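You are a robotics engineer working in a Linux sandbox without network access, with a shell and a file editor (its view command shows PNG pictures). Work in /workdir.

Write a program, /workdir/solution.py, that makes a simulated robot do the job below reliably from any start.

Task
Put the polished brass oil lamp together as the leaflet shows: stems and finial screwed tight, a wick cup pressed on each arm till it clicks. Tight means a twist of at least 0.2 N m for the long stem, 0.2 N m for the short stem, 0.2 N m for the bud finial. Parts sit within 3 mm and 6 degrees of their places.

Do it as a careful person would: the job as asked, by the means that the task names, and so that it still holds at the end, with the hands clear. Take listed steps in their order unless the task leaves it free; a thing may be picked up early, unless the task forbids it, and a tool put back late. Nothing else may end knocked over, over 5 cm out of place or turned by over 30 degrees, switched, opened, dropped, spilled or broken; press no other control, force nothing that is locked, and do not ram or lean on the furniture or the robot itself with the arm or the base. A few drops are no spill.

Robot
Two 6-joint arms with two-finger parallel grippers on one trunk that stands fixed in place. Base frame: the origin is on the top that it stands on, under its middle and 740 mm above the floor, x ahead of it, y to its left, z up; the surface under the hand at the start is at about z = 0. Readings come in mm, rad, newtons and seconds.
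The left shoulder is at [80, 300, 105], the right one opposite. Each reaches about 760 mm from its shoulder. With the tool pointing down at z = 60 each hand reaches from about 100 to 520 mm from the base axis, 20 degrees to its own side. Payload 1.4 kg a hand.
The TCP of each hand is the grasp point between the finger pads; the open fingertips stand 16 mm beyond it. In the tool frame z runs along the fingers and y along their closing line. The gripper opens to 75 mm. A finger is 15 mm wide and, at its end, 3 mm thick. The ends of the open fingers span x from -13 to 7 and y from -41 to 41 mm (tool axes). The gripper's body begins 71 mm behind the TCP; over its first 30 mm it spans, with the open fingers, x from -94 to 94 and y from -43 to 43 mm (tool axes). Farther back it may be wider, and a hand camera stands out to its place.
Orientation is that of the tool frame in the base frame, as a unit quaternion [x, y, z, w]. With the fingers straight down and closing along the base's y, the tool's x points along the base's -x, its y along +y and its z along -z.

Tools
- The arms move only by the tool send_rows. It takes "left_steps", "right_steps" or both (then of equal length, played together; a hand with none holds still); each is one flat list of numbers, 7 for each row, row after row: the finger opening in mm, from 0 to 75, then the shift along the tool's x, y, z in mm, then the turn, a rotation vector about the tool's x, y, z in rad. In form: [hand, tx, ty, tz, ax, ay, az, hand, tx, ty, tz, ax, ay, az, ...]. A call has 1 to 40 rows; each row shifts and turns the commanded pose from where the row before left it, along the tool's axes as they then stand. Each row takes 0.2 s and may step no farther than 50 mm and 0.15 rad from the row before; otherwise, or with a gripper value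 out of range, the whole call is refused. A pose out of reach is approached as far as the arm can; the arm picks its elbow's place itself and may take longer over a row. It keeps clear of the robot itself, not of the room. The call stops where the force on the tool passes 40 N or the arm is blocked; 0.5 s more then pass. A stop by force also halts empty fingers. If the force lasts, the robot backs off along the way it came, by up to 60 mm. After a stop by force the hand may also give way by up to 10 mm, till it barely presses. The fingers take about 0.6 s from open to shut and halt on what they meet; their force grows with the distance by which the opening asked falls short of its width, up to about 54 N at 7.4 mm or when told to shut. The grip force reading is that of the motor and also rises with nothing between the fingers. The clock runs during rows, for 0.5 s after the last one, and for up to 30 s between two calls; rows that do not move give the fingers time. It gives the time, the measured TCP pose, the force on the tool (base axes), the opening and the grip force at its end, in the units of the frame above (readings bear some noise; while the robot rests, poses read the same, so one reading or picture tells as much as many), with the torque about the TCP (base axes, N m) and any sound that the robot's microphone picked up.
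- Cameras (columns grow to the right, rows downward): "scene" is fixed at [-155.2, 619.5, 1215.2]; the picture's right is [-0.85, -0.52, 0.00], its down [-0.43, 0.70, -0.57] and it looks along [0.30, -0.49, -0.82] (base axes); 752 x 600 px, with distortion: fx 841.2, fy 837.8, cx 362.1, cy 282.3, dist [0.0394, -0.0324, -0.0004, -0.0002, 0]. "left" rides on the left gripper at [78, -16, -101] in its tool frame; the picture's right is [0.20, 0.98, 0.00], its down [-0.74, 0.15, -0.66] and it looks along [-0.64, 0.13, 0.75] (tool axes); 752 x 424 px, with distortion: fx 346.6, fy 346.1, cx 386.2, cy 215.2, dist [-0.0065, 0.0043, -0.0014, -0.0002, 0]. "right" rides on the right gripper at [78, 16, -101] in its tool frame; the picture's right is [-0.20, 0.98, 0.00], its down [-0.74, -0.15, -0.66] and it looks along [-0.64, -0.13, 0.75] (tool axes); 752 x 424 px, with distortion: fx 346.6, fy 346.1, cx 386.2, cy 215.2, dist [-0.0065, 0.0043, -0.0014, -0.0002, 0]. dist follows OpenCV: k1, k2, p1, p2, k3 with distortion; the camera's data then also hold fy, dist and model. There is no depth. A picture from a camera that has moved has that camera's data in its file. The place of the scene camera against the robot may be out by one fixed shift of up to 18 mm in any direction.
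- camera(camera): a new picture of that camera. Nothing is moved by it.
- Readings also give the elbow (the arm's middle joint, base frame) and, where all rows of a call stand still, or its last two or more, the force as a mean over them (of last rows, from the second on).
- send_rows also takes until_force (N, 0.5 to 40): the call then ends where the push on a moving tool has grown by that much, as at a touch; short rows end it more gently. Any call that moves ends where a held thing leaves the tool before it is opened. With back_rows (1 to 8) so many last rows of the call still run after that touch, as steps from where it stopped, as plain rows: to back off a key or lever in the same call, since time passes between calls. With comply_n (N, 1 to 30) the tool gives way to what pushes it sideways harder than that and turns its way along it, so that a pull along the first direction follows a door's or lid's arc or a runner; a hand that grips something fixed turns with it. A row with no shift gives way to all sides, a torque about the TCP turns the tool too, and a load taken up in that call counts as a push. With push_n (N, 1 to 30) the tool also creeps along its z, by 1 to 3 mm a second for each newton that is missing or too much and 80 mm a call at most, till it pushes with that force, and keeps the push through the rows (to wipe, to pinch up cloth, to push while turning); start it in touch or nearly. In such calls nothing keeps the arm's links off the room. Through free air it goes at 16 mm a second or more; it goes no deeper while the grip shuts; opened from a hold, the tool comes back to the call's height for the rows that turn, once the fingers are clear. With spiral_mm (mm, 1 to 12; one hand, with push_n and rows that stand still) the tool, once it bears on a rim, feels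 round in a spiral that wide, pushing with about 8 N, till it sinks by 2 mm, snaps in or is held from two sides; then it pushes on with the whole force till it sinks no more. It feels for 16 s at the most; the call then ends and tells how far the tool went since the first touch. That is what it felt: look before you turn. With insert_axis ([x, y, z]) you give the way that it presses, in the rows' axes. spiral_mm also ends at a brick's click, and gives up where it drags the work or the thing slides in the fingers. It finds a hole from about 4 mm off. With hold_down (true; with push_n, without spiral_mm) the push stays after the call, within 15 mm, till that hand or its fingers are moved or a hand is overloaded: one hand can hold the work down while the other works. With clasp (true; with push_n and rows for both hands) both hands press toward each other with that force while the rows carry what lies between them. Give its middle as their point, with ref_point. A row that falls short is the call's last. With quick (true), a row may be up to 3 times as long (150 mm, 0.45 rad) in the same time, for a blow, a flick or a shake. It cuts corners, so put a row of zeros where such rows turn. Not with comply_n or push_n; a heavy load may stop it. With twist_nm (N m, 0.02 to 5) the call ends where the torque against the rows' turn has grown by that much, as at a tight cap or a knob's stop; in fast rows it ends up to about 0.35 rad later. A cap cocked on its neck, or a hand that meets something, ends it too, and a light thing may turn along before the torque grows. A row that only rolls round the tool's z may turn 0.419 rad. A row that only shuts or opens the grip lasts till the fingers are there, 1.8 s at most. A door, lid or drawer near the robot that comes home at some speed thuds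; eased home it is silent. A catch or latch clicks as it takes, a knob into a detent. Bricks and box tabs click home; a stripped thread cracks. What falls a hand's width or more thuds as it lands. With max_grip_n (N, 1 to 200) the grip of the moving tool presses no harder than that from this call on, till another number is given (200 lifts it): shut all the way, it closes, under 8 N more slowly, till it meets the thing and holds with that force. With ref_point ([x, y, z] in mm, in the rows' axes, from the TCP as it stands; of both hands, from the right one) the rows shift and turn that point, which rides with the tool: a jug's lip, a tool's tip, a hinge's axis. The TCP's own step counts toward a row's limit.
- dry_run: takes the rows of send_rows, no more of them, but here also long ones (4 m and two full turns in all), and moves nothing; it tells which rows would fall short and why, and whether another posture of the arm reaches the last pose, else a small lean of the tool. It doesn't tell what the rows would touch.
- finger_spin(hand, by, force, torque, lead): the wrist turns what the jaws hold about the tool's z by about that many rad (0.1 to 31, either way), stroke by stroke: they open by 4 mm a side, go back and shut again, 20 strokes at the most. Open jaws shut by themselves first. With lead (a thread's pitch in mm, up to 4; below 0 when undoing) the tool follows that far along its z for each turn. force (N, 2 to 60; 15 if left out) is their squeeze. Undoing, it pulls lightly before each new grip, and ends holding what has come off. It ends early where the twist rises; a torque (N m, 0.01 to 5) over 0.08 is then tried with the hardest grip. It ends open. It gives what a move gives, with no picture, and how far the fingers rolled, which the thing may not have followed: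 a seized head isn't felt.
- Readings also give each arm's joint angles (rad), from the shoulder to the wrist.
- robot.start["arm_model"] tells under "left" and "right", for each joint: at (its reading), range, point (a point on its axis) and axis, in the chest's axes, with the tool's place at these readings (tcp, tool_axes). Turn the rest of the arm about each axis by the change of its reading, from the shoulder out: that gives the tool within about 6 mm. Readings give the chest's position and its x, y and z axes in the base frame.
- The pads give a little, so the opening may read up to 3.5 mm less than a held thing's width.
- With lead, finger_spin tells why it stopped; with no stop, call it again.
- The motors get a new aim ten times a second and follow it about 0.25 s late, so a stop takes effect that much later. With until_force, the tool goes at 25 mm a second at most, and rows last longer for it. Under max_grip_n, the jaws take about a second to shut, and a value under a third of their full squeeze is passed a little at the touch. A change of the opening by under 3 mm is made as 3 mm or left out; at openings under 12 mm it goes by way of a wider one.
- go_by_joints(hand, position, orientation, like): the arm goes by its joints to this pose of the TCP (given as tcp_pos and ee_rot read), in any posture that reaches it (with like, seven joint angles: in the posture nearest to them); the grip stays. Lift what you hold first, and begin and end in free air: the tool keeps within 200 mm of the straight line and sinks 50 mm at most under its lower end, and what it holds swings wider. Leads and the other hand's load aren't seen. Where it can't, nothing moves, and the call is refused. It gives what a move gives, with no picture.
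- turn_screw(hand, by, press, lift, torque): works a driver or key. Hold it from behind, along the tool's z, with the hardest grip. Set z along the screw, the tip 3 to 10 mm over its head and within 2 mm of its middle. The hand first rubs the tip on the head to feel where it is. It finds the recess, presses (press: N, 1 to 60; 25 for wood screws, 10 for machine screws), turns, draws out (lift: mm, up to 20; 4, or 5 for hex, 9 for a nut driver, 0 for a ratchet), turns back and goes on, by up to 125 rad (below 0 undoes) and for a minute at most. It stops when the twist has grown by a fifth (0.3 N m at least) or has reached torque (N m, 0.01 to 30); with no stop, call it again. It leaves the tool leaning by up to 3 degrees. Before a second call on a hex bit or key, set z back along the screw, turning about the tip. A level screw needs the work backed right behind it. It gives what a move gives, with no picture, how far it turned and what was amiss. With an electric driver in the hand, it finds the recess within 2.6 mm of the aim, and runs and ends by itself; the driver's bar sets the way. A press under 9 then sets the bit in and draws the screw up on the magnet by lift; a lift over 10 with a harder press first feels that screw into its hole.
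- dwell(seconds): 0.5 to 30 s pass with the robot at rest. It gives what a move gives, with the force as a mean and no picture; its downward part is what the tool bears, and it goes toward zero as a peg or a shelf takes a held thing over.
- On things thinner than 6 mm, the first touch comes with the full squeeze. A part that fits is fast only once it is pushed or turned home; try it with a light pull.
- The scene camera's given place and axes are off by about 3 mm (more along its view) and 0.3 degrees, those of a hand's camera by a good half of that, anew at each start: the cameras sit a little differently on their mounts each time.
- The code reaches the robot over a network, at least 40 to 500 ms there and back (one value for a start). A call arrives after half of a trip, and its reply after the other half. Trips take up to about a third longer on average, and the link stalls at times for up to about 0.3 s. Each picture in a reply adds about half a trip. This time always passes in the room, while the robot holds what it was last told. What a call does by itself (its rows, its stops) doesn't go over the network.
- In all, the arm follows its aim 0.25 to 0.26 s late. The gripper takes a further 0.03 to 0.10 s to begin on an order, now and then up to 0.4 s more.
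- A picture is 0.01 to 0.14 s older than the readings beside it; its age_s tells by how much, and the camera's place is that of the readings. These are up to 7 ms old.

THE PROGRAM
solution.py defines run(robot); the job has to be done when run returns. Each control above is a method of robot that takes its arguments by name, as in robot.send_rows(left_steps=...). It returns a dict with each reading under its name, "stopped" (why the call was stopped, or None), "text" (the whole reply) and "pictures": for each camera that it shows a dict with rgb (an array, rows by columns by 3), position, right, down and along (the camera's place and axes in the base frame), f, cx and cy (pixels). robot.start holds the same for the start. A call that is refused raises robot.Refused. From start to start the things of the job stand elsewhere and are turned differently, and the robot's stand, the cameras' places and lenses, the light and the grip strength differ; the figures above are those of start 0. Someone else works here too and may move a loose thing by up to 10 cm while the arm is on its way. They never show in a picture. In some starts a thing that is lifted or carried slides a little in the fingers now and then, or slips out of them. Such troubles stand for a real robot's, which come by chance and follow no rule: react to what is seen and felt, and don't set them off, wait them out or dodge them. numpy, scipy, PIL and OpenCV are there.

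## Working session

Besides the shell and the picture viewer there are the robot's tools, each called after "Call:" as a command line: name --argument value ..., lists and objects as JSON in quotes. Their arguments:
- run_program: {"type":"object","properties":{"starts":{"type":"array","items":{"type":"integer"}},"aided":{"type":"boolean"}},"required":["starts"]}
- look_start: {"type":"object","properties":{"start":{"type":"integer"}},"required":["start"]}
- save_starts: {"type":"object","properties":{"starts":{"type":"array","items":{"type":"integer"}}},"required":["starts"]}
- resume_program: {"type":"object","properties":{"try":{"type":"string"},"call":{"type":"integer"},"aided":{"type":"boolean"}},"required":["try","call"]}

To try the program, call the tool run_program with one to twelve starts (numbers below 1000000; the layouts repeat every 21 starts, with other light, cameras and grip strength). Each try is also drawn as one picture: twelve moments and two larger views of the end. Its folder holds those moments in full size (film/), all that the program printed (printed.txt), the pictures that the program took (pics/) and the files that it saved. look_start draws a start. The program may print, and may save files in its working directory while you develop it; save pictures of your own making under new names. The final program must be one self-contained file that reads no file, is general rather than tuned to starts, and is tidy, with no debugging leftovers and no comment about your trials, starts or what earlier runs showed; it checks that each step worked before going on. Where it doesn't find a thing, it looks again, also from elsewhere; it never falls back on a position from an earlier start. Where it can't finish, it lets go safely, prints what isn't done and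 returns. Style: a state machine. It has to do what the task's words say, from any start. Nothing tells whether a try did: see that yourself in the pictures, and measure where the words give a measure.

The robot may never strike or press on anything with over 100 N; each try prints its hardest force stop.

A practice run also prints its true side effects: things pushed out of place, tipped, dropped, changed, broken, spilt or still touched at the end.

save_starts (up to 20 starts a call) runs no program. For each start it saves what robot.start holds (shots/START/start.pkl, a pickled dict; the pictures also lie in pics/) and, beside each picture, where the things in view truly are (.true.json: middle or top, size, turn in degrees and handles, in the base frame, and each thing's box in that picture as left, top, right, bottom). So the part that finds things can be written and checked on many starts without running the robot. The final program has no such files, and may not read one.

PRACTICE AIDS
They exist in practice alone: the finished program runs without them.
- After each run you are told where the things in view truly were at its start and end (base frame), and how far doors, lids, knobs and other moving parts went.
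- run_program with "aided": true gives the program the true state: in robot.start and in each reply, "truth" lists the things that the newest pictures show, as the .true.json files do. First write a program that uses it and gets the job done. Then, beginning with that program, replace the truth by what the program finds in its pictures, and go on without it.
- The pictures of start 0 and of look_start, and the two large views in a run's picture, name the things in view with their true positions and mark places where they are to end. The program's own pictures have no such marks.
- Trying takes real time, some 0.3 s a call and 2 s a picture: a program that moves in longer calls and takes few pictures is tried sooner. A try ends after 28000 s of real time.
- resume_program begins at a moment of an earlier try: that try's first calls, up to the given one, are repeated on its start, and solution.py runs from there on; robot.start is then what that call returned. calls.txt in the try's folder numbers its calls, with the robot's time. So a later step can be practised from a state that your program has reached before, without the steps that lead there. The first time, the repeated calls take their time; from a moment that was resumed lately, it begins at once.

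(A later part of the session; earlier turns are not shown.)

```bash
cd /workdir && ls && cmp solution.py runs/039_start52/solution.py && wc -l src/*.py solution.py
```

```text
__pycache__
arm.py
dev.py
exp
exp.py
kin.py
lamp.py
my
pics
runs
shots
solution.py
src
start0
tools
vis.py
   103 src/a_base.py
   121 src/b_shapes.py
   243 src/c_robot.py
   287 src/d_vision.py
   257 src/e_world.py
   347 src/f_arm.py
   256 src/g_plan.py
   842 src/h_job.py
  2413 solution.py
  4869 total
```

```bash
cd /workdir && cat src/a_base.py src/b_shapes.py
```

```text
"""Assembles the brass oil lamp.

Outlines of the parts are fitted to the pictures. One Kalman filter holds the poses of the parts together with
the errors of the arms and the cameras, so every picture also calibrates the arm that took it. A state machine
fetches the parts in the leaflet's order, fits each one and checks it before it goes on.

Lengths are in mm, angles in rad, poses are 4 x 4 matrices, and the table top is the plane z = 0.
"""
import itertools
from collections import Counter, namedtuple
from functools import lru_cache

import cv2
import numpy as np
from scipy.spatial import ConvexHull
from scipy.spatial.transform import Rotation

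# ---------------------------------------------------------------------------------------------------- geometry

X, Y, Z = np.eye(3)
DEG = np.pi / 180
FIFTH = 2 * np.pi / 5


def norm(v):
    return np.linalg.norm(v, axis=-1)


def unit(v):
    v = np.asarray(v, float)
    return v / np.maximum(norm(v), 1e-9)[..., None]


def wrap(angle, period=2 * np.pi):
    return (angle + period / 2) % period - period / 2


def heading(v):
    return np.arctan2(v[..., 1], v[..., 0])


def towards(angle):
    return np.stack([np.cos(angle), np.sin(angle), np.zeros_like(angle)], -1)


def shift(p):
    p = np.asarray(p, float)
    T = np.zeros(p.shape[:-1] + (4, 4)) + np.eye(4)
    T[..., :3, 3] = p
    return T


def spin(axis, angle):
    """Turn about the coordinate axis "x", "y" or "z"."""
    i, j = {"x": (1, 2), "y": (2, 0), "z": (0, 1)}[axis]
    T = np.zeros(np.shape(angle) + (4, 4)) + np.eye(4)
    T[..., i, i] = T[..., j, j] = np.cos(angle)
    T[..., j, i] = np.sin(angle)
    T[..., i, j] = -np.sin(angle)
    return T


def turn(vector):
    T = np.eye(4)
    T[:3, :3] = cv2.Rodrigues(np.asarray(vector, float))[0]
    return T


def turn_vector(T):
    return Rotation.from_matrix(T[..., :3, :3]).as_rotvec()


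def inverse(T):
    return np.linalg.inv(T)


def origin(T):
    return T[..., :3, 3]


def apply(T, points):
    return np.asarray(points, float) @ np.swapaxes(T[..., :3, :3], -1, -2) + (
        origin(T) if np.ndim(points) == 1 else origin(T)[..., None, :])


def about(point, T):
    """The motion T, carried out about a point instead of the origin."""
    return shift(point) @ T @ shift(-np.asarray(point))


def tilt_of(T):
    return np.arccos(np.clip(T[..., 2, 2], -1, 1))


def attitude(yaw, pitch, lean=0.0):
    """Tool orientation: fingers down at pitch 0 and swung toward the direction yaw by a positive pitch."""
    return spin("z", yaw) @ spin("x", lean) @ spin("y", np.pi - np.asarray(pitch))


def grid(*axes):
    return [a.ravel() for a in np.meshgrid(*axes, indexing="ij")]


# ------------------------------------------------------------------------------------------------------- parts

# Turned outlines as (radius, height), from the bottom up.
PROFILES = {
    "foot": [(74.7, 0), (74.9, 4.5), (65, 10), (57.6, 14.8), (44, 20.5), (19.1, 31.2), (21, 32), (21, 34.6),
             (3.7, 34.6), (3.7, 88.3), (2.7, 91)],
    "dish": [(40, 0), (50, 3), (58.1, 7.6), (58.1, 8.6), (11, 8.6), (12.2, 20.3)],
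    "large": [(13.8, 0), (14, 0.9), (11.5, 3.5), (15.7, 6.5), (20, 11.5), (20.5, 12.7), (20.3, 15.2), (15.8, 20.9),
              (10.8, 24.7), (13.1, 28)],
    "long": [(14.8, 0), (14.8, 11.9), (8.9, 17.8), (10.9, 20.9), (9, 23.6), (8.9, 31.2), (13.4, 40.2), (13.5, 50.1),
             (3.6, 50.1), (3.6, 100), (2.4, 103)],
    "ring": [(15, 0), (15.1, 10.7), (11.5, 12.9), (12, 19), (13, 23.9)],
    "small": [(10.9, 0), (14, 3.9), (14.9, 9.8), (14.5, 14), (11.1, 19.9)],
    "short": [(13.8, 0), (13.8, 11.8), (7.8, 19.8), (9, 26.3), (12.8, 30.1), (12.8, 38.1), (3.6, 38.1), (3.6, 66.7),
              (2.5, 69.1)],
    "star": [(11, 0), (11, 17), (12, 21.5)],
    "finial": [(13.8, 0), (13.8, 12.1), (6.4, 18.1), (11.2, 24.3), (12.6, 29.8), (11.4, 34.8), (4.5, 46.7), (0.9, 54)],
    "cup": [(11.4, 0), (11.4, 1.2), (5.5, 5), (13, 8.7), (16.6, 11.3), (17.8, 17.5), (18.8, 21.2)],
    "seat": [(5.5, 0), (8.8, 3.6), (6.9, 8.8), (9.2, 12.1), (9.5, 13.8), (2.9, 13.8), (2.8, 19.4), (2, 20.8)],
}
SPOKE = [(10.6, 5.1), (26.9, 10.4), (44.8, 4.2), (59.7, 5.7)]          # middle line of an arm of the ring
SPOKE_RADIUS = 3.0
ARM_LENGTH = 67.8                                       # from the ring's axis to a peg
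# The bowl of the star dish as (mean radius, swing toward its points, height).
STAR_BOWL = [(22, 0, 0), (33, 0, 3.5), (39.6, 2.8, 11), (39.6, 2.8, 12)]


class Rest(namedtuple("Rest", "tilt height")):
    """A way to rest on the table, with the height of the part's origin."""

    @property
    def lying(self):
        return 0.1 < self.tilt < 3


def rest_of(kind, pose):
    return min(kind.rests, key=lambda rest: abs(rest.tilt - tilt_of(pose)))


def laid(pose, rest):
    """The pose nearest to the given one in which a part lies on the table in this way."""
    yaw = heading(pose[:3, 2] if rest.lying else np.cos(rest.tilt) * pose[:3, 0])
    return shift([*origin(pose)[:2], rest.height]) @ spin("z", yaw) @ spin("y", rest.tilt)


def circle(radius, height, count):
    return towards(np.arange(count) * 2 * np.pi / count) * radius + height * Z


def turned(profile):
    """A turned body as a list of convex point sets."""
    profile = np.array(profile, float)
    count = 64 if profile[:, 0].max() > 30 else 28
    edges = np.diff(profile, axis=0)
    hollow = edges[:-1, 0] * edges[1:, 1] < edges[:-1, 1] * edges[1:, 0]
    cuts = [0, *(np.flatnonzero(hollow) + 1), len(profile) - 1]
    return [np.vstack([circle(r, h, count) for r, h in profile[a:b + 1]]) for a, b in zip(cuts, cuts[1:])]


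def ring_arm():
    pieces = [piece + ARM_LENGTH * X for piece in turned(PROFILES["seat"])]
    for (x0, z0), (x1, z1) in zip(SPOKE, SPOKE[1:]):
        section = apply(spin("y", np.arctan2(x1 - x0, z1 - z0)), circle(SPOKE_RADIUS, 0, 12))
        pieces.append(np.vstack([section + (x0, 0, z0), section + (x1, 0, z1)]))
    return pieces


def star_point():
    pieces = []
    for first, last, count in ((-0.5, -0.25, 3), (-0.25, 0.25, 9), (0.25, 0.5, 3)):
        a = np.linspace(first, last, count) * FIFTH
        rims = [towards(a) * (r + swing * np.cos(5 * a))[:, None] + h * Z for r, swing, h in STAR_BOWL]
        pieces.append(np.vstack(rims + [-3 * X, STAR_BOWL[-1][2] * Z - 3 * X]))
    return pieces


class Kind:
    """What is known of a part beforehand: its outline, rough cylinders (radius, bottom, top) and mass in kg."""

    def __init__(self, name, title, mass, balance, cylinders, fifth=()):
        self.name, self.title, self.mass, self.balance = name, title, mass, balance
        self.cylinders = np.array(cylinders, float)
        self.round = not fifth
        self.pieces = turned(PROFILES[name]) + [apply(spin("z", k * FIFTH), p) for k in range(5) for p in fifth]
        points = np.vstack(self.pieces)
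        section = np.unique(np.c_[norm(points[:, :2]), points[:, 2]].round(1), axis=0)
        self.radius, self.height = section.max(0)
        self.size = max(2 * self.radius, self.height)
        self.screwed = name in ("long", "short", "finial")
        self.rests = self._rests(np.vstack([section, section * (-1, 1)]))
        self.usual_rest = self.rests[1 if self.screwed else 0]

    def _rests(self, section):
        """The sides of the hull that have the centre of mass above them. Wide parts are taken to stay upright."""
        hull = section[ConvexHull(section).vertices]
        rests = []
        for a, b in zip(hull, np.roll(hull, -1, 0)):
            along = unit(b - a)
            if along[1] >= 0 and 3.5 < ((0, self.balance) - a) @ along < norm(b - a) - 3.5:
                rests.append(Rest(abs(heading(along)), a[0] * along[1] - a[1] * along[0]))
        if self.name in ("large", "small"):
            rests = [Rest(0, 0), Rest(np.pi / 2, self.radius)]
        if self.name == "cup":
            rests = [Rest(0, 0), Rest(58 * DEG, 9.4), Rest(np.pi / 2, 17.7), Rest(np.pi, self.height)]
        return sorted(rests)[:1 if self.radius > 40 else None]


KINDS = {kind.name: kind for kind in (
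    Kind("foot", "lamp foot", 1.2, 10, [(75, 0, 7), (66, 7, 14), (56, 14, 22), (36, 22, 35), (4, 35, 92)]),
    Kind("dish", "drip dish", 0.22, 5, [(58, 0, 9), (12, 9, 20)]),
    Kind("large", "large bead", 0.25, 14, [(20, 0, 28)]),
    Kind("long", "long stem", 0.28, 27, [(15, 0, 50), (4, 50, 103)]),
    Kind("ring", "five-armed ring", 0.33, 9, [(78, 0, 21), (13, 14, 24)], ring_arm()),
    Kind("small", "small bead", 0.15, 10, [(15, 0, 20)]),
    Kind("short", "short stem", 0.18, 21, [(14, 0, 38), (4, 38, 70)]),
    Kind("star", "star dish", 0.15, 7, [(42, 0, 12), (12, 12, 22)], star_point()),
    Kind("finial", "bud finial", 0.16, 20, [(14, 0, 40), (8, 40, 54)]),
    Kind("cup", "wick cup", 0.1, 12, [(11, 0, 7), (18.5, 7, 22)]),
)}
```

```bash
cd /workdir && cat src/c_robot.py src/d_vision.py
```

```text
# ------------------------------------------------------------------------------------------- the robot's build

SIDES = {"left": 1, "right": -1}
SHOULDER = np.array([20.0, 105.0])                      # out from and up along the first joint's axis
UPPER_ARM, FOREARM, FOREARM_KINK, WRIST = 264.0, np.hypot(60, 245), np.arctan2(60, 245), 74.0
WRIST_TO_TCP = np.array([44.0, 0.0, 166.35])
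JOINT_MIN = np.array([-2.0, -1.536, 0.45, -1.536, -1.45, -2.059])
JOINT_MAX = np.array([2.0, 2.059, 3.0, 1.536, 1.45, 2.059])
JOINT_REACH = np.array([420.0, 420, 320, 220, 170, 100])  # about how far the hand goes for a rad of each joint
STIFFNESS = np.array([80.0, 80, 80, 9.5, 10, 10])       # N m per rad
CAMERA_MOUNTS = {"left": shift([77.8, -16.3, -99.8]) @ turn([-0.5996, -0.4879, 1.3038]),
                 "right": shift([77.35, 16.3, -101.3]) @ turn([-0.5149, -0.6324, 1.6899])}
# Upright cylinders (x, y, radius, bottom, top): the post in the middle and the two pedestals.
STAND = np.array([(0, 0, 50, 0, 50), (0, 0, 44, 50, 110), (0, 0, 28, 110, 1000),
                  (60, 300, 58, 60, 150), (60, -300, 58, 60, 150)], float)
PLINTH = np.array([36.0, 100, 66])                      # a corner of the box under each pedestal
# Corners of a finger in the tool frame: x, z and the thickness there.
FINGER = np.array([(6, 16, 3), (-8, 16, 3), (7, -5, 11), (-20, -5, 8), (8, -47, 28), (-41, -35, 12),
                   (8, -71, 28), (-92, -71, 12)], float)


def forward(q):
    """Tool poses in the frame of the arm's base, and the places of shoulder, elbow, fourth joint and wrist."""
    q = np.asarray(q, float)
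    slopes = np.cumsum(q[..., 1:4], -1) - (0, FOREARM_KINK, 0)
    links = np.stack([np.sin(slopes), np.cos(slopes)], -1) * np.array([UPPER_ARM, FOREARM, WRIST])[:, None]
    flat = SHOULDER + np.cumsum(np.concatenate([0 * links[..., :1, :], links], -2), -2)
    joints = flat[..., :1] * towards(q[..., :1]) + flat[..., 1:] * Z
    T = spin("z", q[..., 0]) @ spin("y", slopes[..., 2]) @ spin("x", q[..., 4]) @ spin("z", q[..., 5])
    return shift(joints[..., 3, :]) @ T @ shift(WRIST_TO_TCP), joints


def backward(T):
    """Joint angles for tool poses in the frame of the arm's base; beyond its reach the elbow is stretched."""
    wrist = apply(T, -WRIST_TO_TCP)
    swing = heading(wrist)
    M = spin("z", -swing) @ T
    slope = np.arctan2(M[..., 0, 2], M[..., 2, 2]) % (2 * np.pi)
    out = norm(wrist[..., :2]) - SHOULDER[0] - WRIST * np.sin(slope)
    up = wrist[..., 2] - SHOULDER[1] - WRIST * np.cos(slope)
    bend = np.arccos(np.clip((out ** 2 + up ** 2 - UPPER_ARM ** 2 - FOREARM ** 2) / (2 * UPPER_ARM * FOREARM), -1, 1))
    shoulder = np.arctan2(out, up) - np.arctan2(FOREARM * np.sin(bend), UPPER_ARM + FOREARM * np.cos(bend))
    elbow = bend + FOREARM_KINK
    return np.stack([swing, shoulder, elbow, slope - shoulder - elbow, -np.arcsin(np.clip(M[..., 1, 2], -1, 1)),
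                     np.arctan2(M[..., 1, 0], M[..., 1, 1])], -1)


def joint_axes(q):
    """A point on each joint's axis and its direction."""
    T, joints = forward(q)
    across, fifth = towards(q[0] + np.pi / 2), (T @ spin("z", -q[5]))[:3, 0]
    return np.vstack([0 * Z, joints, joints[3]]), np.array([Z, across, across, across, fifth, T[:3, 2]])


def joint_torques(q, point, force):
    """Torques in N m that a force at a point of the hand puts on the joints."""
    pivots, axes = joint_axes(q)
    return np.cross(axes, point - pivots) @ force / 1000


def own_weight(q):
    """Rough torques of the arm's own weight."""
    T, joints = forward(q)
    masses = [(2, 1.2, joints[:2].mean(0)), (3, 1.0, joints[1:3].mean(0)), (4, 0.85, joints[2:].mean(0)),
              (6, 0.8, apply(T, [-35, 0, -95]))]
    return sum(joint_torques(q, point, -9.81 * mass * Z) * (np.arange(6) < count) for count, mass, point in masses)


@lru_cache(8)
def hand_solids(opening):
    """Fingers and palm as convex bodies, each given by its planes in the tool frame."""
    x, z, thick = FINGER.T
    finger = np.vstack([np.c_[x, 0 * x, z], np.c_[x, thick, z]]) + opening / 2 * Y
    palm = np.array(list(itertools.product((-94, 7), (-62, 62), (-160, -67))), float)
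    return [ConvexHull(points).equations for points in (finger, finger * (1, -1, 1), palm)]


@lru_cache(16)
def hand_balls(side, opening):
    """Balls (x, y, z, radius) that fill the hand, in the tool frame."""
    finger = np.array([(3, 2, 13, 3), (-5, 2, 13, 3), (2, 3.5, 4, 5), (-9, 3, 4, 5), (0, 6, -7, 7), (-18, 4, -8, 7),
                       (-2, 9, -21, 10), (-29, 5, -22, 9), (-5, 13, -38, 14), (-43, 7, -39, 11), (-6, 14, -58, 16),
                       (-32, 12, -58, 15), (-58, 8, -55, 11), (-82, 7, -66, 13)], float) + (0, opening / 2, 0, 0)
    palm = [(x, y, -86, 21) for x in (-6, -44, -80) for y in (-42, -14, 14, 42)]
    motors = [(-44, 0, z, 36) for z in (-110, -140, -170)]
    y = -16 * SIDES[side]
    camera = [(85, y, -110, 22), (55, 0.7 * y, -116, 13), (30, 0.5 * y, -116, 13), (5, 0.3 * y, -116, 14)]
    return np.vstack([np.c_[finger, finger * (1, -1, 1, 1)].reshape(-1, 4), palm, motors, camera])


LINK_BALLS, UPPER_ARM_BALLS, FINGERTIP_BALLS = 15, 5, 12


def link_balls(joints):
    """Centres and radii of balls along the upper arm, the forearm, the wrist and the motor that stands out from it."""
    at = np.r_[np.linspace(0.2, 2, LINK_BALLS - 3), 2.5, 2.7, 3]
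    centres = np.maximum(0, 1 - np.abs(at[:, None] - np.arange(4))) @ joints
    outward = unit(np.cross(joints[..., 3:, :] - joints[..., 2:3, :], np.cross(Z, joints[..., :1, :])))
    centres[..., -2:, :] += outward * [[30], [70]]
    return centres, np.interp(at, [0, 0.8, 1.2, 1.6, 2.5, 3], [42, 42, 58, 45, 40, 42])


# ------------------------------------------------------------------------------------------------------ filter

class Belief:
    """Kalman filter over the errors of a tree of frames."""

    def __init__(self):
        self.frames = []
        self.cov = np.zeros((0, 0))

    def add(self, frame, count):
        frame.index = len(self.cov) + np.arange(count)
        self.cov = np.pad(self.cov, (0, count))
        self.frames.append(frame)

    def remove(self, frame):
        self.cov = np.delete(np.delete(self.cov, frame.index, 0), frame.index, 1)
        self.frames.remove(frame)
        for other in self.frames:
            other.index = other.index - len(frame.index) * (other.index > frame.index[0])

    def blur(self, index, sigma, keep=1.0):
        """Scales some of the errors by keep and adds new, independent ones."""
        self.cov[index] *= np.reshape(keep, (-1, 1))
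        self.cov[:, index] *= keep
        self.cov[index, index] += np.square(sigma)

    def update(self, jacobian, information, pull):
        """Takes in a measurement of jacobian @ errors, given in information form."""
        cross = self.cov @ jacobian.T
        gain = cross @ np.linalg.inv(np.eye(len(pull)) + information @ jacobian @ cross)
        self.cov -= gain @ information @ cross.T
        self.cov = (self.cov + self.cov.T) / 2
        errors = gain @ pull
        for frame in self.frames:
            frame.correct(errors[frame.index])


class Frame:
    """A pose in a parent frame. Its errors are a shift and a turn along the parent's axes."""

    def __init__(self, belief, parent, local, sigma):
        self.belief, self.first_guess = belief, (parent, local, sigma)
        belief.add(self, len(sigma))
        self.reset()

    def reset(self):
        self.put(*self.first_guess)

    def put(self, parent, local, sigma):
        self.parent, self.local = parent, local
        self.belief.blur(self.index, sigma, 0.0)

    def loosen(self, sigma):
        self.belief.blur(self.index, sigma)

    def correct(self, error):
        self.local = shift(error[:3]) @ about(origin(self.local), turn(error[3:])) @ self.local

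    @property
    def pose(self):
        return self.parent.pose @ self.local if self.parent else self.local

    def own_jacobian(self, point):
        jacobian = np.eye(6)
        jacobian[:3, 3:] = np.cross(np.eye(3), point - origin(self.local)).T
        return jacobian

    def jacobian(self, point):
        """How all errors shift a point that rides on this frame and turn the frame, in world axes."""
        if self.parent:
            jacobian, above = self.parent.jacobian(point), self.parent.pose
        else:
            jacobian, above = np.zeros((6, len(self.belief.cov))), np.eye(4)
        jacobian[:, self.index] = np.kron(np.eye(2), above[:3, :3]) @ self.own_jacobian(apply(inverse(above), point))
        return jacobian


class Hand(Frame):
    """The true tool frame. Each joint is off its reading by an offset, a give under load, play, and a remainder
    that changes as the arm moves."""

    SIGMA = np.array([[12, 12, 12, 45, 45, 40],
                      [0, 1, 1, 2, 2, 2],
                      [0, 0, 0, 3, 3, 2],
                      [1.5, 1, 1, 2, 2, 2]]) / 1000

    def __init__(self, belief, side):
        self.side = side
        self.read, self.terms, self.opening, self.mass = np.zeros(6), np.ones((4, 6)), 75.0, 0.0
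        base = Frame(belief, None, shift([60, 300 * SIDES[side], 0]), [10, 10, 6, 0.008, 0.02, 0.002])
        super().__init__(belief, base, np.eye(4), self.SIGMA.ravel())
        self.camera = Frame(belief, self, CAMERA_MOUNTS[side], [1.5] * 3 + [0.005] * 3)

    def reset(self):
        super().reset()
        self.errors, self.local = np.zeros((4, 6)), forward(self.read)[0]

    def terms_at(self, q):
        torque = own_weight(q) + joint_torques(q, origin(forward(q)[0]), -9.81 * self.mass * Z)
        return np.array([np.ones(6), torque, np.tanh(torque / 0.05), np.ones(6)])

    def follow(self, read, opening):
        """Takes in new readings."""
        keep = np.exp(-norm(read - self.read) / 0.5)
        self.belief.blur(self.index[-6:], self.SIGMA[-1] * np.sqrt(1 - keep ** 2), keep)
        self.errors[-1] *= keep
        self.read, self.opening, self.terms = read, opening, self.terms_at(read)
        self.local = forward(self.joints)[0]

    @property
    def joints(self):
        return self.read + (self.errors * self.terms).sum(0)

    def correct(self, error):
        self.errors += error.reshape(-1, 6)
        self.local = forward(self.joints)[0]

    def own_jacobian(self, point):
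        pivots, axes = joint_axes(self.joints)
        per_joint = np.c_[np.cross(axes, point - pivots), axes].T
        return np.hstack([per_joint * term for term in self.terms])


class Part(Frame):
    """A brass part: on the table (no parent), in a hand or on the lamp. It is sure once it was seen from near."""

    def __init__(self, belief, kind, local, sigma):
        super().__init__(belief, None, local, sigma)
        self.kind, self.sure, self.detail = kind, False, 0.0
        self.fast = False               # screwed tight or clicked home

    @property
    def centre(self):
        return apply(self.pose, self.kind.height / 2 * Z)

    def loosen_turn(self, sigma):
        """Allows for a turn about its own axis, if that can be seen."""
        axis = self.local[:3, 2] * sigma * (not self.kind.round)
        self.belief.cov[np.ix_(self.index[3:], self.index[3:])] += np.outer(axis, axis)


# ------------------------------------------------------------------------------------------------------ vision

class Fit(namedtuple("Fit", "score shown count centre twist information pull")):
    """score: share of the visible outline that lies on an edge; shown and count: share and number of the outline's
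    points that are visible; twist, information and pull describe the part's shift and turn against the camera,
    about the point centre."""

    @property
    def good(self):
        return self.score > 0.55 and (self.shown > 0.12 or self.count > 50)


NO_FIT = Fit(0.0, 0.0, 0, None, None, None, None)


def sample(image, pixels):
    flat = np.ascontiguousarray(pixels, np.float32).reshape(len(pixels), -1, 2)
    values = cv2.remap(image, flat, None, cv2.INTER_LINEAR, borderMode=cv2.BORDER_REPLICATE)
    return values.reshape(pixels.shape[:-1] + image.shape[2:])


def disc(radius):
    return cv2.getStructuringElement(cv2.MORPH_ELLIPSE, (2 * int(radius) + 1,) * 2)


def grown(mask, radius):
    return cv2.dilate(mask.astype(np.uint8), disc(radius)) > 0


def shrunk(mask, radius):
    return cv2.erode(mask.astype(np.uint8), disc(radius)) > 0


def filled(polygons, shape):
    mask = np.zeros(shape, np.uint8)
    for polygon in polygons:
        cv2.fillConvexPoly(mask, np.round(polygon * 16).astype(np.int32), 255, cv2.LINE_8, 4)
    return mask


def moved_by(T, fit):
    return shift(fit.twist[:3]) @ about(fit.centre, turn(fit.twist[3:])) @ T


class Picture:
    """An undistorted picture, with what is brass and what is table in it, and what of the robot is in the way."""

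    def __init__(self, data, camera, hands):
        self.camera, self.hands = camera, hands
        self.focal, self.middle = np.array([data["f"], data.get("fy", data["f"])]), np.array([data["cx"], data["cy"]])
        self.shape = data["rgb"].shape[:2]
        lens = np.array([[self.focal[0], 0, self.middle[0]], [0, self.focal[1], self.middle[1]], [0, 0, 1]])
        maps = cv2.initUndistortRectifyMap(lens, np.array(data.get("dist", np.zeros(5)), float), None, lens,
                                           self.shape[::-1], cv2.CV_32FC1)
        self.rgb = cv2.remap(data["rgb"].astype(np.float32), *maps, cv2.INTER_CUBIC,
                             borderMode=cv2.BORDER_REPLICATE).clip(0, 255)
        red, green, blue = cv2.split(cv2.GaussianBlur(self.rgb, (0, 0), 0.7))
        gold = (green - blue) / (green + blue + 6)
        self.brass = np.clip((gold - 0.17) / 0.22, 0, 1) * (red > 0.95 * green)
        self.brass[(green > 235) & (green > blue + 38)] = 1
        gleam = (green > 190) & (cv2.morphologyEx(green, cv2.MORPH_TOPHAT, np.ones((13, 13))) > 20)
        self.brass[gleam & grown(self.brass > 0.8, 5)] = 1
        self.redness = (red - green) / (red + green + 6)
        self.table = (self.redness > 0.115) & (gold < 0.2)

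    def pixels(self, points):
        return self._project(apply(inverse(self.camera.pose), points))

    def _project(self, local):
        return local[..., :2] / np.maximum(local[..., 2:], 1e-3) * self.focal + self.middle

    def inside(self, pixels, border=3):
        return ((pixels >= border) & (pixels < np.array(self.shape[::-1]) - 1 - border)).all(-1)

    def at_height(self, pixel, height):
        """The point that a pixel shows if it lies at this height."""
        eye = self.camera.pose
        ray = eye[:3, :3] @ np.r_[(pixel - self.middle) / self.focal, 1]
        return origin(eye) + ray * (height - eye[2, 3]) / min(ray[2], -1e-3)

    def detail(self, point):
        """Pixels for a millimetre at a point."""
        return self.focal[0] / max(norm(point - origin(self.camera.pose)), 60)

    def hidden(self, points, slack=1.5):
        """Which points lie outside the picture or behind the robot."""
        eye = origin(self.camera.pose)
        rays = points - eye
        nearest = eye + rays * np.clip(-rays[:, :2] @ eye[:2] / (norm(rays[:, :2]) ** 2 + 1e-9), 0, 1)[:, None]
        behind_post = (norm(nearest[:, :2]) < STAND[2, 2]) & (nearest[:, 2] < STAND[2, 4])
        hidden = behind_post | ~self.inside(self.pixels(points))
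        for hand in self.hands:
            own = hand.camera is self.camera
            to_tool = inverse(hand.pose)
            start, ends = apply(to_tool, eye), apply(to_tool, points)
            for planes in hand_solids(hand.opening):
                room = (slack if own else 2 * slack) - planes[:, :3] @ start - planes[:, 3]
                rate = (ends - start) @ planes[:, :3].T + 1e-9
                enter = np.where(rate < 0, room / rate, 0).max(1, initial=0)
                hidden |= enter < np.where(rate > 0, room / rate, 1).min(1, initial=1)
            if not own:
                centres, radii = link_balls(forward(hand.joints)[1])
                balls = hand_balls(hand.side, hand.opening)
                balls = balls[balls[:, 2] < -100]
                centres = np.vstack([apply(hand.parent.pose, centres), apply(hand.pose, balls[:, :3])]) - eye
                along = np.clip(unit(rays) @ centres.T, 0, norm(rays)[:, None])
                gaps = norm(unit(rays)[:, None] * along[..., None] - centres)
                hidden |= (gaps < np.r_[radii, balls[:, 3]]).any(1)
        return hidden

    def hulls(self, kind, pose):
        """For each convex piece the corners of its outline: in the part's frame and as pixels."""
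        to_camera = inverse(self.camera.pose) @ pose
        found = []
        for piece in kind.pieces:
            local = piece @ to_camera[:3, :3].T + to_camera[:3, 3]
            ahead = local[:, 2] > 12
            if ahead.sum() >= 4:
                pixels = self._project(local[ahead])
                corners = cv2.convexHull(pixels.astype(np.float32), returnPoints=False)[:, 0]
                found.append((piece[ahead][corners], pixels[corners]))
        return found

    def cover(self, parts):
        return filled([pixels for part in parts for _, pixels in self.hulls(part.kind, part.pose)], self.shape)

    def outline(self, kind, pose):
        """Points of a part's outline in the world, and the outward direction of each in the picture."""
        hulls = self.hulls(kind, pose)
        step = np.clip(1.3 * self.detail(origin(pose)), 1.5, 4)
        points, normals = [np.zeros((0, 3))], [np.zeros((0, 2))]
        for corners, pixels in hulls:
            sides = np.roll(pixels, -1, 0) - pixels
            ends = np.cumsum(norm(sides))
            at = np.arange(step / 2, ends[-1], max(step, ends[-1] / 400))
            side = np.searchsorted(ends, at)
            back = ((ends[side] - at) / norm(sides[side]))[:, None]
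            points.append(corners[side] * back + np.roll(corners, -1, 0)[side] * (1 - back))
            normals.append(unit(sides[side, ::-1] * (1, -1)))
        points, normals = apply(pose, np.vstack(points)), np.vstack(normals)
        if len(points):
            beside = self.pixels(points) + 2.2 * normals
            body = filled([pixels for _, pixels in hulls], self.shape)
            outer = (sample(body, beside) < 100) | ~self.inside(beside, 0)
            points, normals = points[outer], normals[outer]
        return points, normals

    def edges(self, pixels, normals, reach):
        """How far along each normal the brass ends; nan where it doesn't within reach."""
        steps = np.arange(-np.ceil(reach) - 1.5, np.ceil(reach) + 1.6, 0.5)
        brass = sample(self.brass, pixels[:, None] + steps[:, None] * normals[:, None])
        drop = (brass[:, :-6] + brass[:, 2:-4] - brass[:, 4:-2] - brass[:, 6:]) / 2
        best = (drop * (1 - 0.3 * (steps[3:-3] / reach) ** 2)).argmax(1)
        offsets = steps[3:-3][best]
        for _ in range(2):
            across = (offsets[:, None] + np.linspace(-2, 2, 9))[..., None]
            colours = np.sqrt(sample(self.rgb, pixels[:, None] + across * normals[:, None]) + 4)
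            change = colours[:, 0] - colours[:, -1]
            share = np.einsum("nkc,nc->nk", colours - colours[:, -1:], change) / (norm(change)[:, None] ** 2 + 1e-3)
            offsets = offsets + np.clip(0.65 * (share.clip(0, 1).sum(1) - 4.5), -0.7, 0.7)
        return np.where(drop[np.arange(len(best)), best] > 0.25, offsets, np.nan)

    def _slopes(self, points, centre):
        """How the pixels of points follow a shift and a turn about centre."""
        eye = self.camera.pose
        local = apply(inverse(eye), points)
        rows = eye[:3, :2].T - local[:, :2, None] / local[:, 2:, None] * eye[:3, 2]
        rows = rows * self.focal[:, None] / local[:, 2:, None]
        return np.concatenate([rows, np.cross((points - centre)[:, None], rows)], -1)

    def _best_shift(self, pixels, normals, spread, tolerance):
        """The shift of a whole outline, likely under the covariance spread, that puts it best on the edges."""
        span = [np.arange(-np.ceil(s), np.ceil(s) + 1) * tolerance for s in 3.5 * np.sqrt(np.diag(spread)) / tolerance]
        shifts = np.stack(grid(*span), -1)
        some = slice(None, None, 1 + len(pixels) // 100)
        at, across = pixels[some] + shifts[:, None], tolerance * normals[some]
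        contrast = (sample(self.brass, at - across) - sample(self.brass, at + across)).mean(1)
        return shifts[np.argmax(contrast - 0.01 * (shifts @ np.linalg.inv(spread) * shifts).sum(1))]

    def fit(self, kind, pose, cov, others=None):
        """Fits a part's outline, given the covariance of its pose against the camera and what others cover."""
        centre = apply(pose, kind.height / 2 * Z)
        detail = self.detail(centre)
        points, normals = self.outline(kind, pose)
        if len(points) < 12:
            return NO_FIT
        shown = ~self.hidden(points)
        if others is not None:
            shown &= sample(others, self.pixels(points) + 2.5 * normals) == 0
        if shown.sum() < 12:
            return NO_FIT
        points, normals = points[shown], normals[shown]

        slopes = self._slopes(points, centre)
        common = slopes.mean(0)
        spread = common @ cov @ common.T + np.eye(2)
        bending = np.einsum("ni,nij->nj", normals, slopes - common)
        reach = np.clip(2.5 * np.sqrt((bending @ cov * bending).sum(1).mean()), 2.5, 25)
        tolerance = max(1.5, reach / 3, np.sqrt(spread.max()) / 10)
        offset = self._best_shift(self.pixels(points), normals, spread, tolerance)
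        twist = cov @ common.T @ np.linalg.solve(spread, offset)

        noise = np.hypot(0.4, 0.15 * detail)
        for reach in np.r_[np.geomspace(reach + tolerance, 2.5, 4), 2.5]:
            now = apply(shift(twist[:3]) @ about(centre, turn(twist[3:])), points)
            visible = ~self.hidden(now)
            offsets = self.edges(self.pixels(now), normals, reach)
            found = np.isfinite(offsets) & visible
            rows = np.einsum("ni,nij->nj", normals[found], self._slopes(now[found], centre + twist[:3]))
            wanted = offsets[found] + rows @ twist
            for width in (reach, reach / 2, max(2 * noise, reach / 4)):
                weights = 0.2 / max(noise, width / 3) ** 2 / (1 + ((wanted - rows @ twist) / width) ** 2) ** 2
                information, pull = rows.T * weights @ rows, rows.T * weights @ wanted
                twist = cov @ np.linalg.solve(np.eye(6) + information @ cov, pull)
        if visible.sum() < 12:
            return NO_FIT
        score = (np.abs(wanted - rows @ twist) < 3 * noise).sum() / visible.sum()

        sight = centre - origin(self.camera.pose)
        floor = np.diag([(0.1 + 0.2 / detail) ** 2] * 3 + [0.004 ** 2] * 3)
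        floor[:3, :3] += np.outer(sight, sight) * ((0.15 + 0.4 / detail) / (2 * kind.radius)) ** 2
        damping = np.linalg.inv(np.eye(6) + information @ floor)
        return Fit(score, shown.mean() * visible.mean(), visible.sum(), centre, twist,
                   damping @ information, damping @ pull)

    def marks(self, kind, pose):
        """From -1 to 1: whether the end of a part that faces the camera shows its dark hole or its pale wick."""
        facing = unit(origin(self.camera.pose) - origin(pose)) @ pose[:3, 2]
        wick = kind.name == "cup" and facing > 0
        points = apply(pose, circle(2, 17 if wick else kind.height * (facing > 0), 6))
        if abs(facing) < 0.35 or facing > 0 and (kind.screwed or kind.name == "foot") or self.hidden(points).any():
            return 0.4 * (kind.screwed or kind.name == "foot")
        around = sample(self.rgb, self.pixels(points.mean(0) + circle(8.5, 0, 8) @ pose[:3, :3].T))
        _, green, blue = sample(self.rgb, self.pixels(points)).T
        if wick:
            return np.clip((np.median(blue / (green + 5)) - 0.62) / 0.12, -1, 1)
        return np.clip((0.68 - green.min() / (np.median(around[:, 1]) + 1)) / 0.2, -1, 1)

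    def recognise(self, blob, others, kinds, dropped):
        """The part on the table that explains a blob of brass best, as (quality, kind, pose, shown). Only the
        kinds that have been dropped are likely to lie in an unusual way."""
        rows, columns = np.nonzero(blob)
        middle = np.array([columns.mean(), rows.mean()])
        half = 1.1 * max(np.ptp(rows), np.ptp(columns)) + 8
        zoom, stretch = 48 / half, 1 + norm((middle - self.middle) / self.focal) ** 2
        window = np.stack(np.meshgrid(np.arange(96), np.arange(96)), -1) / zoom + middle - half
        free = others == 0
        mine, brass, table = (sample(m.astype(np.float32), window)
                              for m in (blob, blob | (self.brass > 0.5) & free, self.table & ~blob & free))
        guesses = []
        for kind in kinds:
            for rest in kind.rests:
                for yaw in np.arange(24) * 15 * DEG if rest.lying else [0] if kind.round else np.arange(12) * 6 * DEG:
                    pose = shift(rest.height * Z) @ spin("z", yaw) @ spin("y", rest.tilt)
                    balance = apply(pose, kind.balance * Z)
                    place = self.at_height(middle, balance[2])
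                    if not 0.6 / stretch < kind.size * self.detail(place) / (half - 8) < 3.5 - 1.5 * (not rest.lying):
                        break
                    pose = shift(place - balance) @ pose
                    shape = filled([(p - middle + half) * zoom for _, p in self.hulls(kind, pose)], (96, 96))
                    left, top, width, height = cv2.boundingRect(shape)
                    if not width:
                        continue
                    shape = cv2.GaussianBlur(shape, (3, 3), 0)[top:top + height, left:left + width] / np.float32(255)
                    own, both, wrong = (cv2.matchTemplate(m, shape ** 2, cv2.TM_CCORR) for m in (mine, brass, table))
                    unseen = (shape ** 2).sum() - both - wrong
                    _, overlap, _, at = cv2.minMaxLoc(both / (both + mine.sum() - own + wrong + 0.2 * unseen))
                    found = self.at_height(middle + (np.array(at) - (left, top)) / zoom, balance[2])
                    pose = shift(found - place) @ pose
                    odd = 0 if rest is kind.usual_rest else 0.01 if kind in dropped else 0.13
                    guesses.append((overlap - odd, overlap, odd, (kind, rest), pose))
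        best, tried = (0.0, None, None, 0.0), Counter()
        for _, overlap, odd, (kind, rest), pose in sorted(guesses, key=lambda guess: -guess[0]):
            tried[kind, rest] += 1
            enough = len(tried) > 7 or tried[kind, rest] > (4 if kind in dropped else 2)
            if enough or overlap < 0.3 or odd > 1.1 - best[0]:
                continue
            for wide in (1.0, 0.4):
                fit = self.fit(kind, pose, np.diag([4 * wide, 4 * wide, 2, 0.02, 0.02, 0.12 * wide]) ** 2, others)
                if fit.score > 0:
                    pose = moved_by(pose, fit)
            quality = (fit.score + np.sqrt(overlap)) / 2 + 0.1 * self.marks(kind, pose) - odd
            if quality > best[0]:
                best = (quality, kind, pose, fit.shown)
        return best
```

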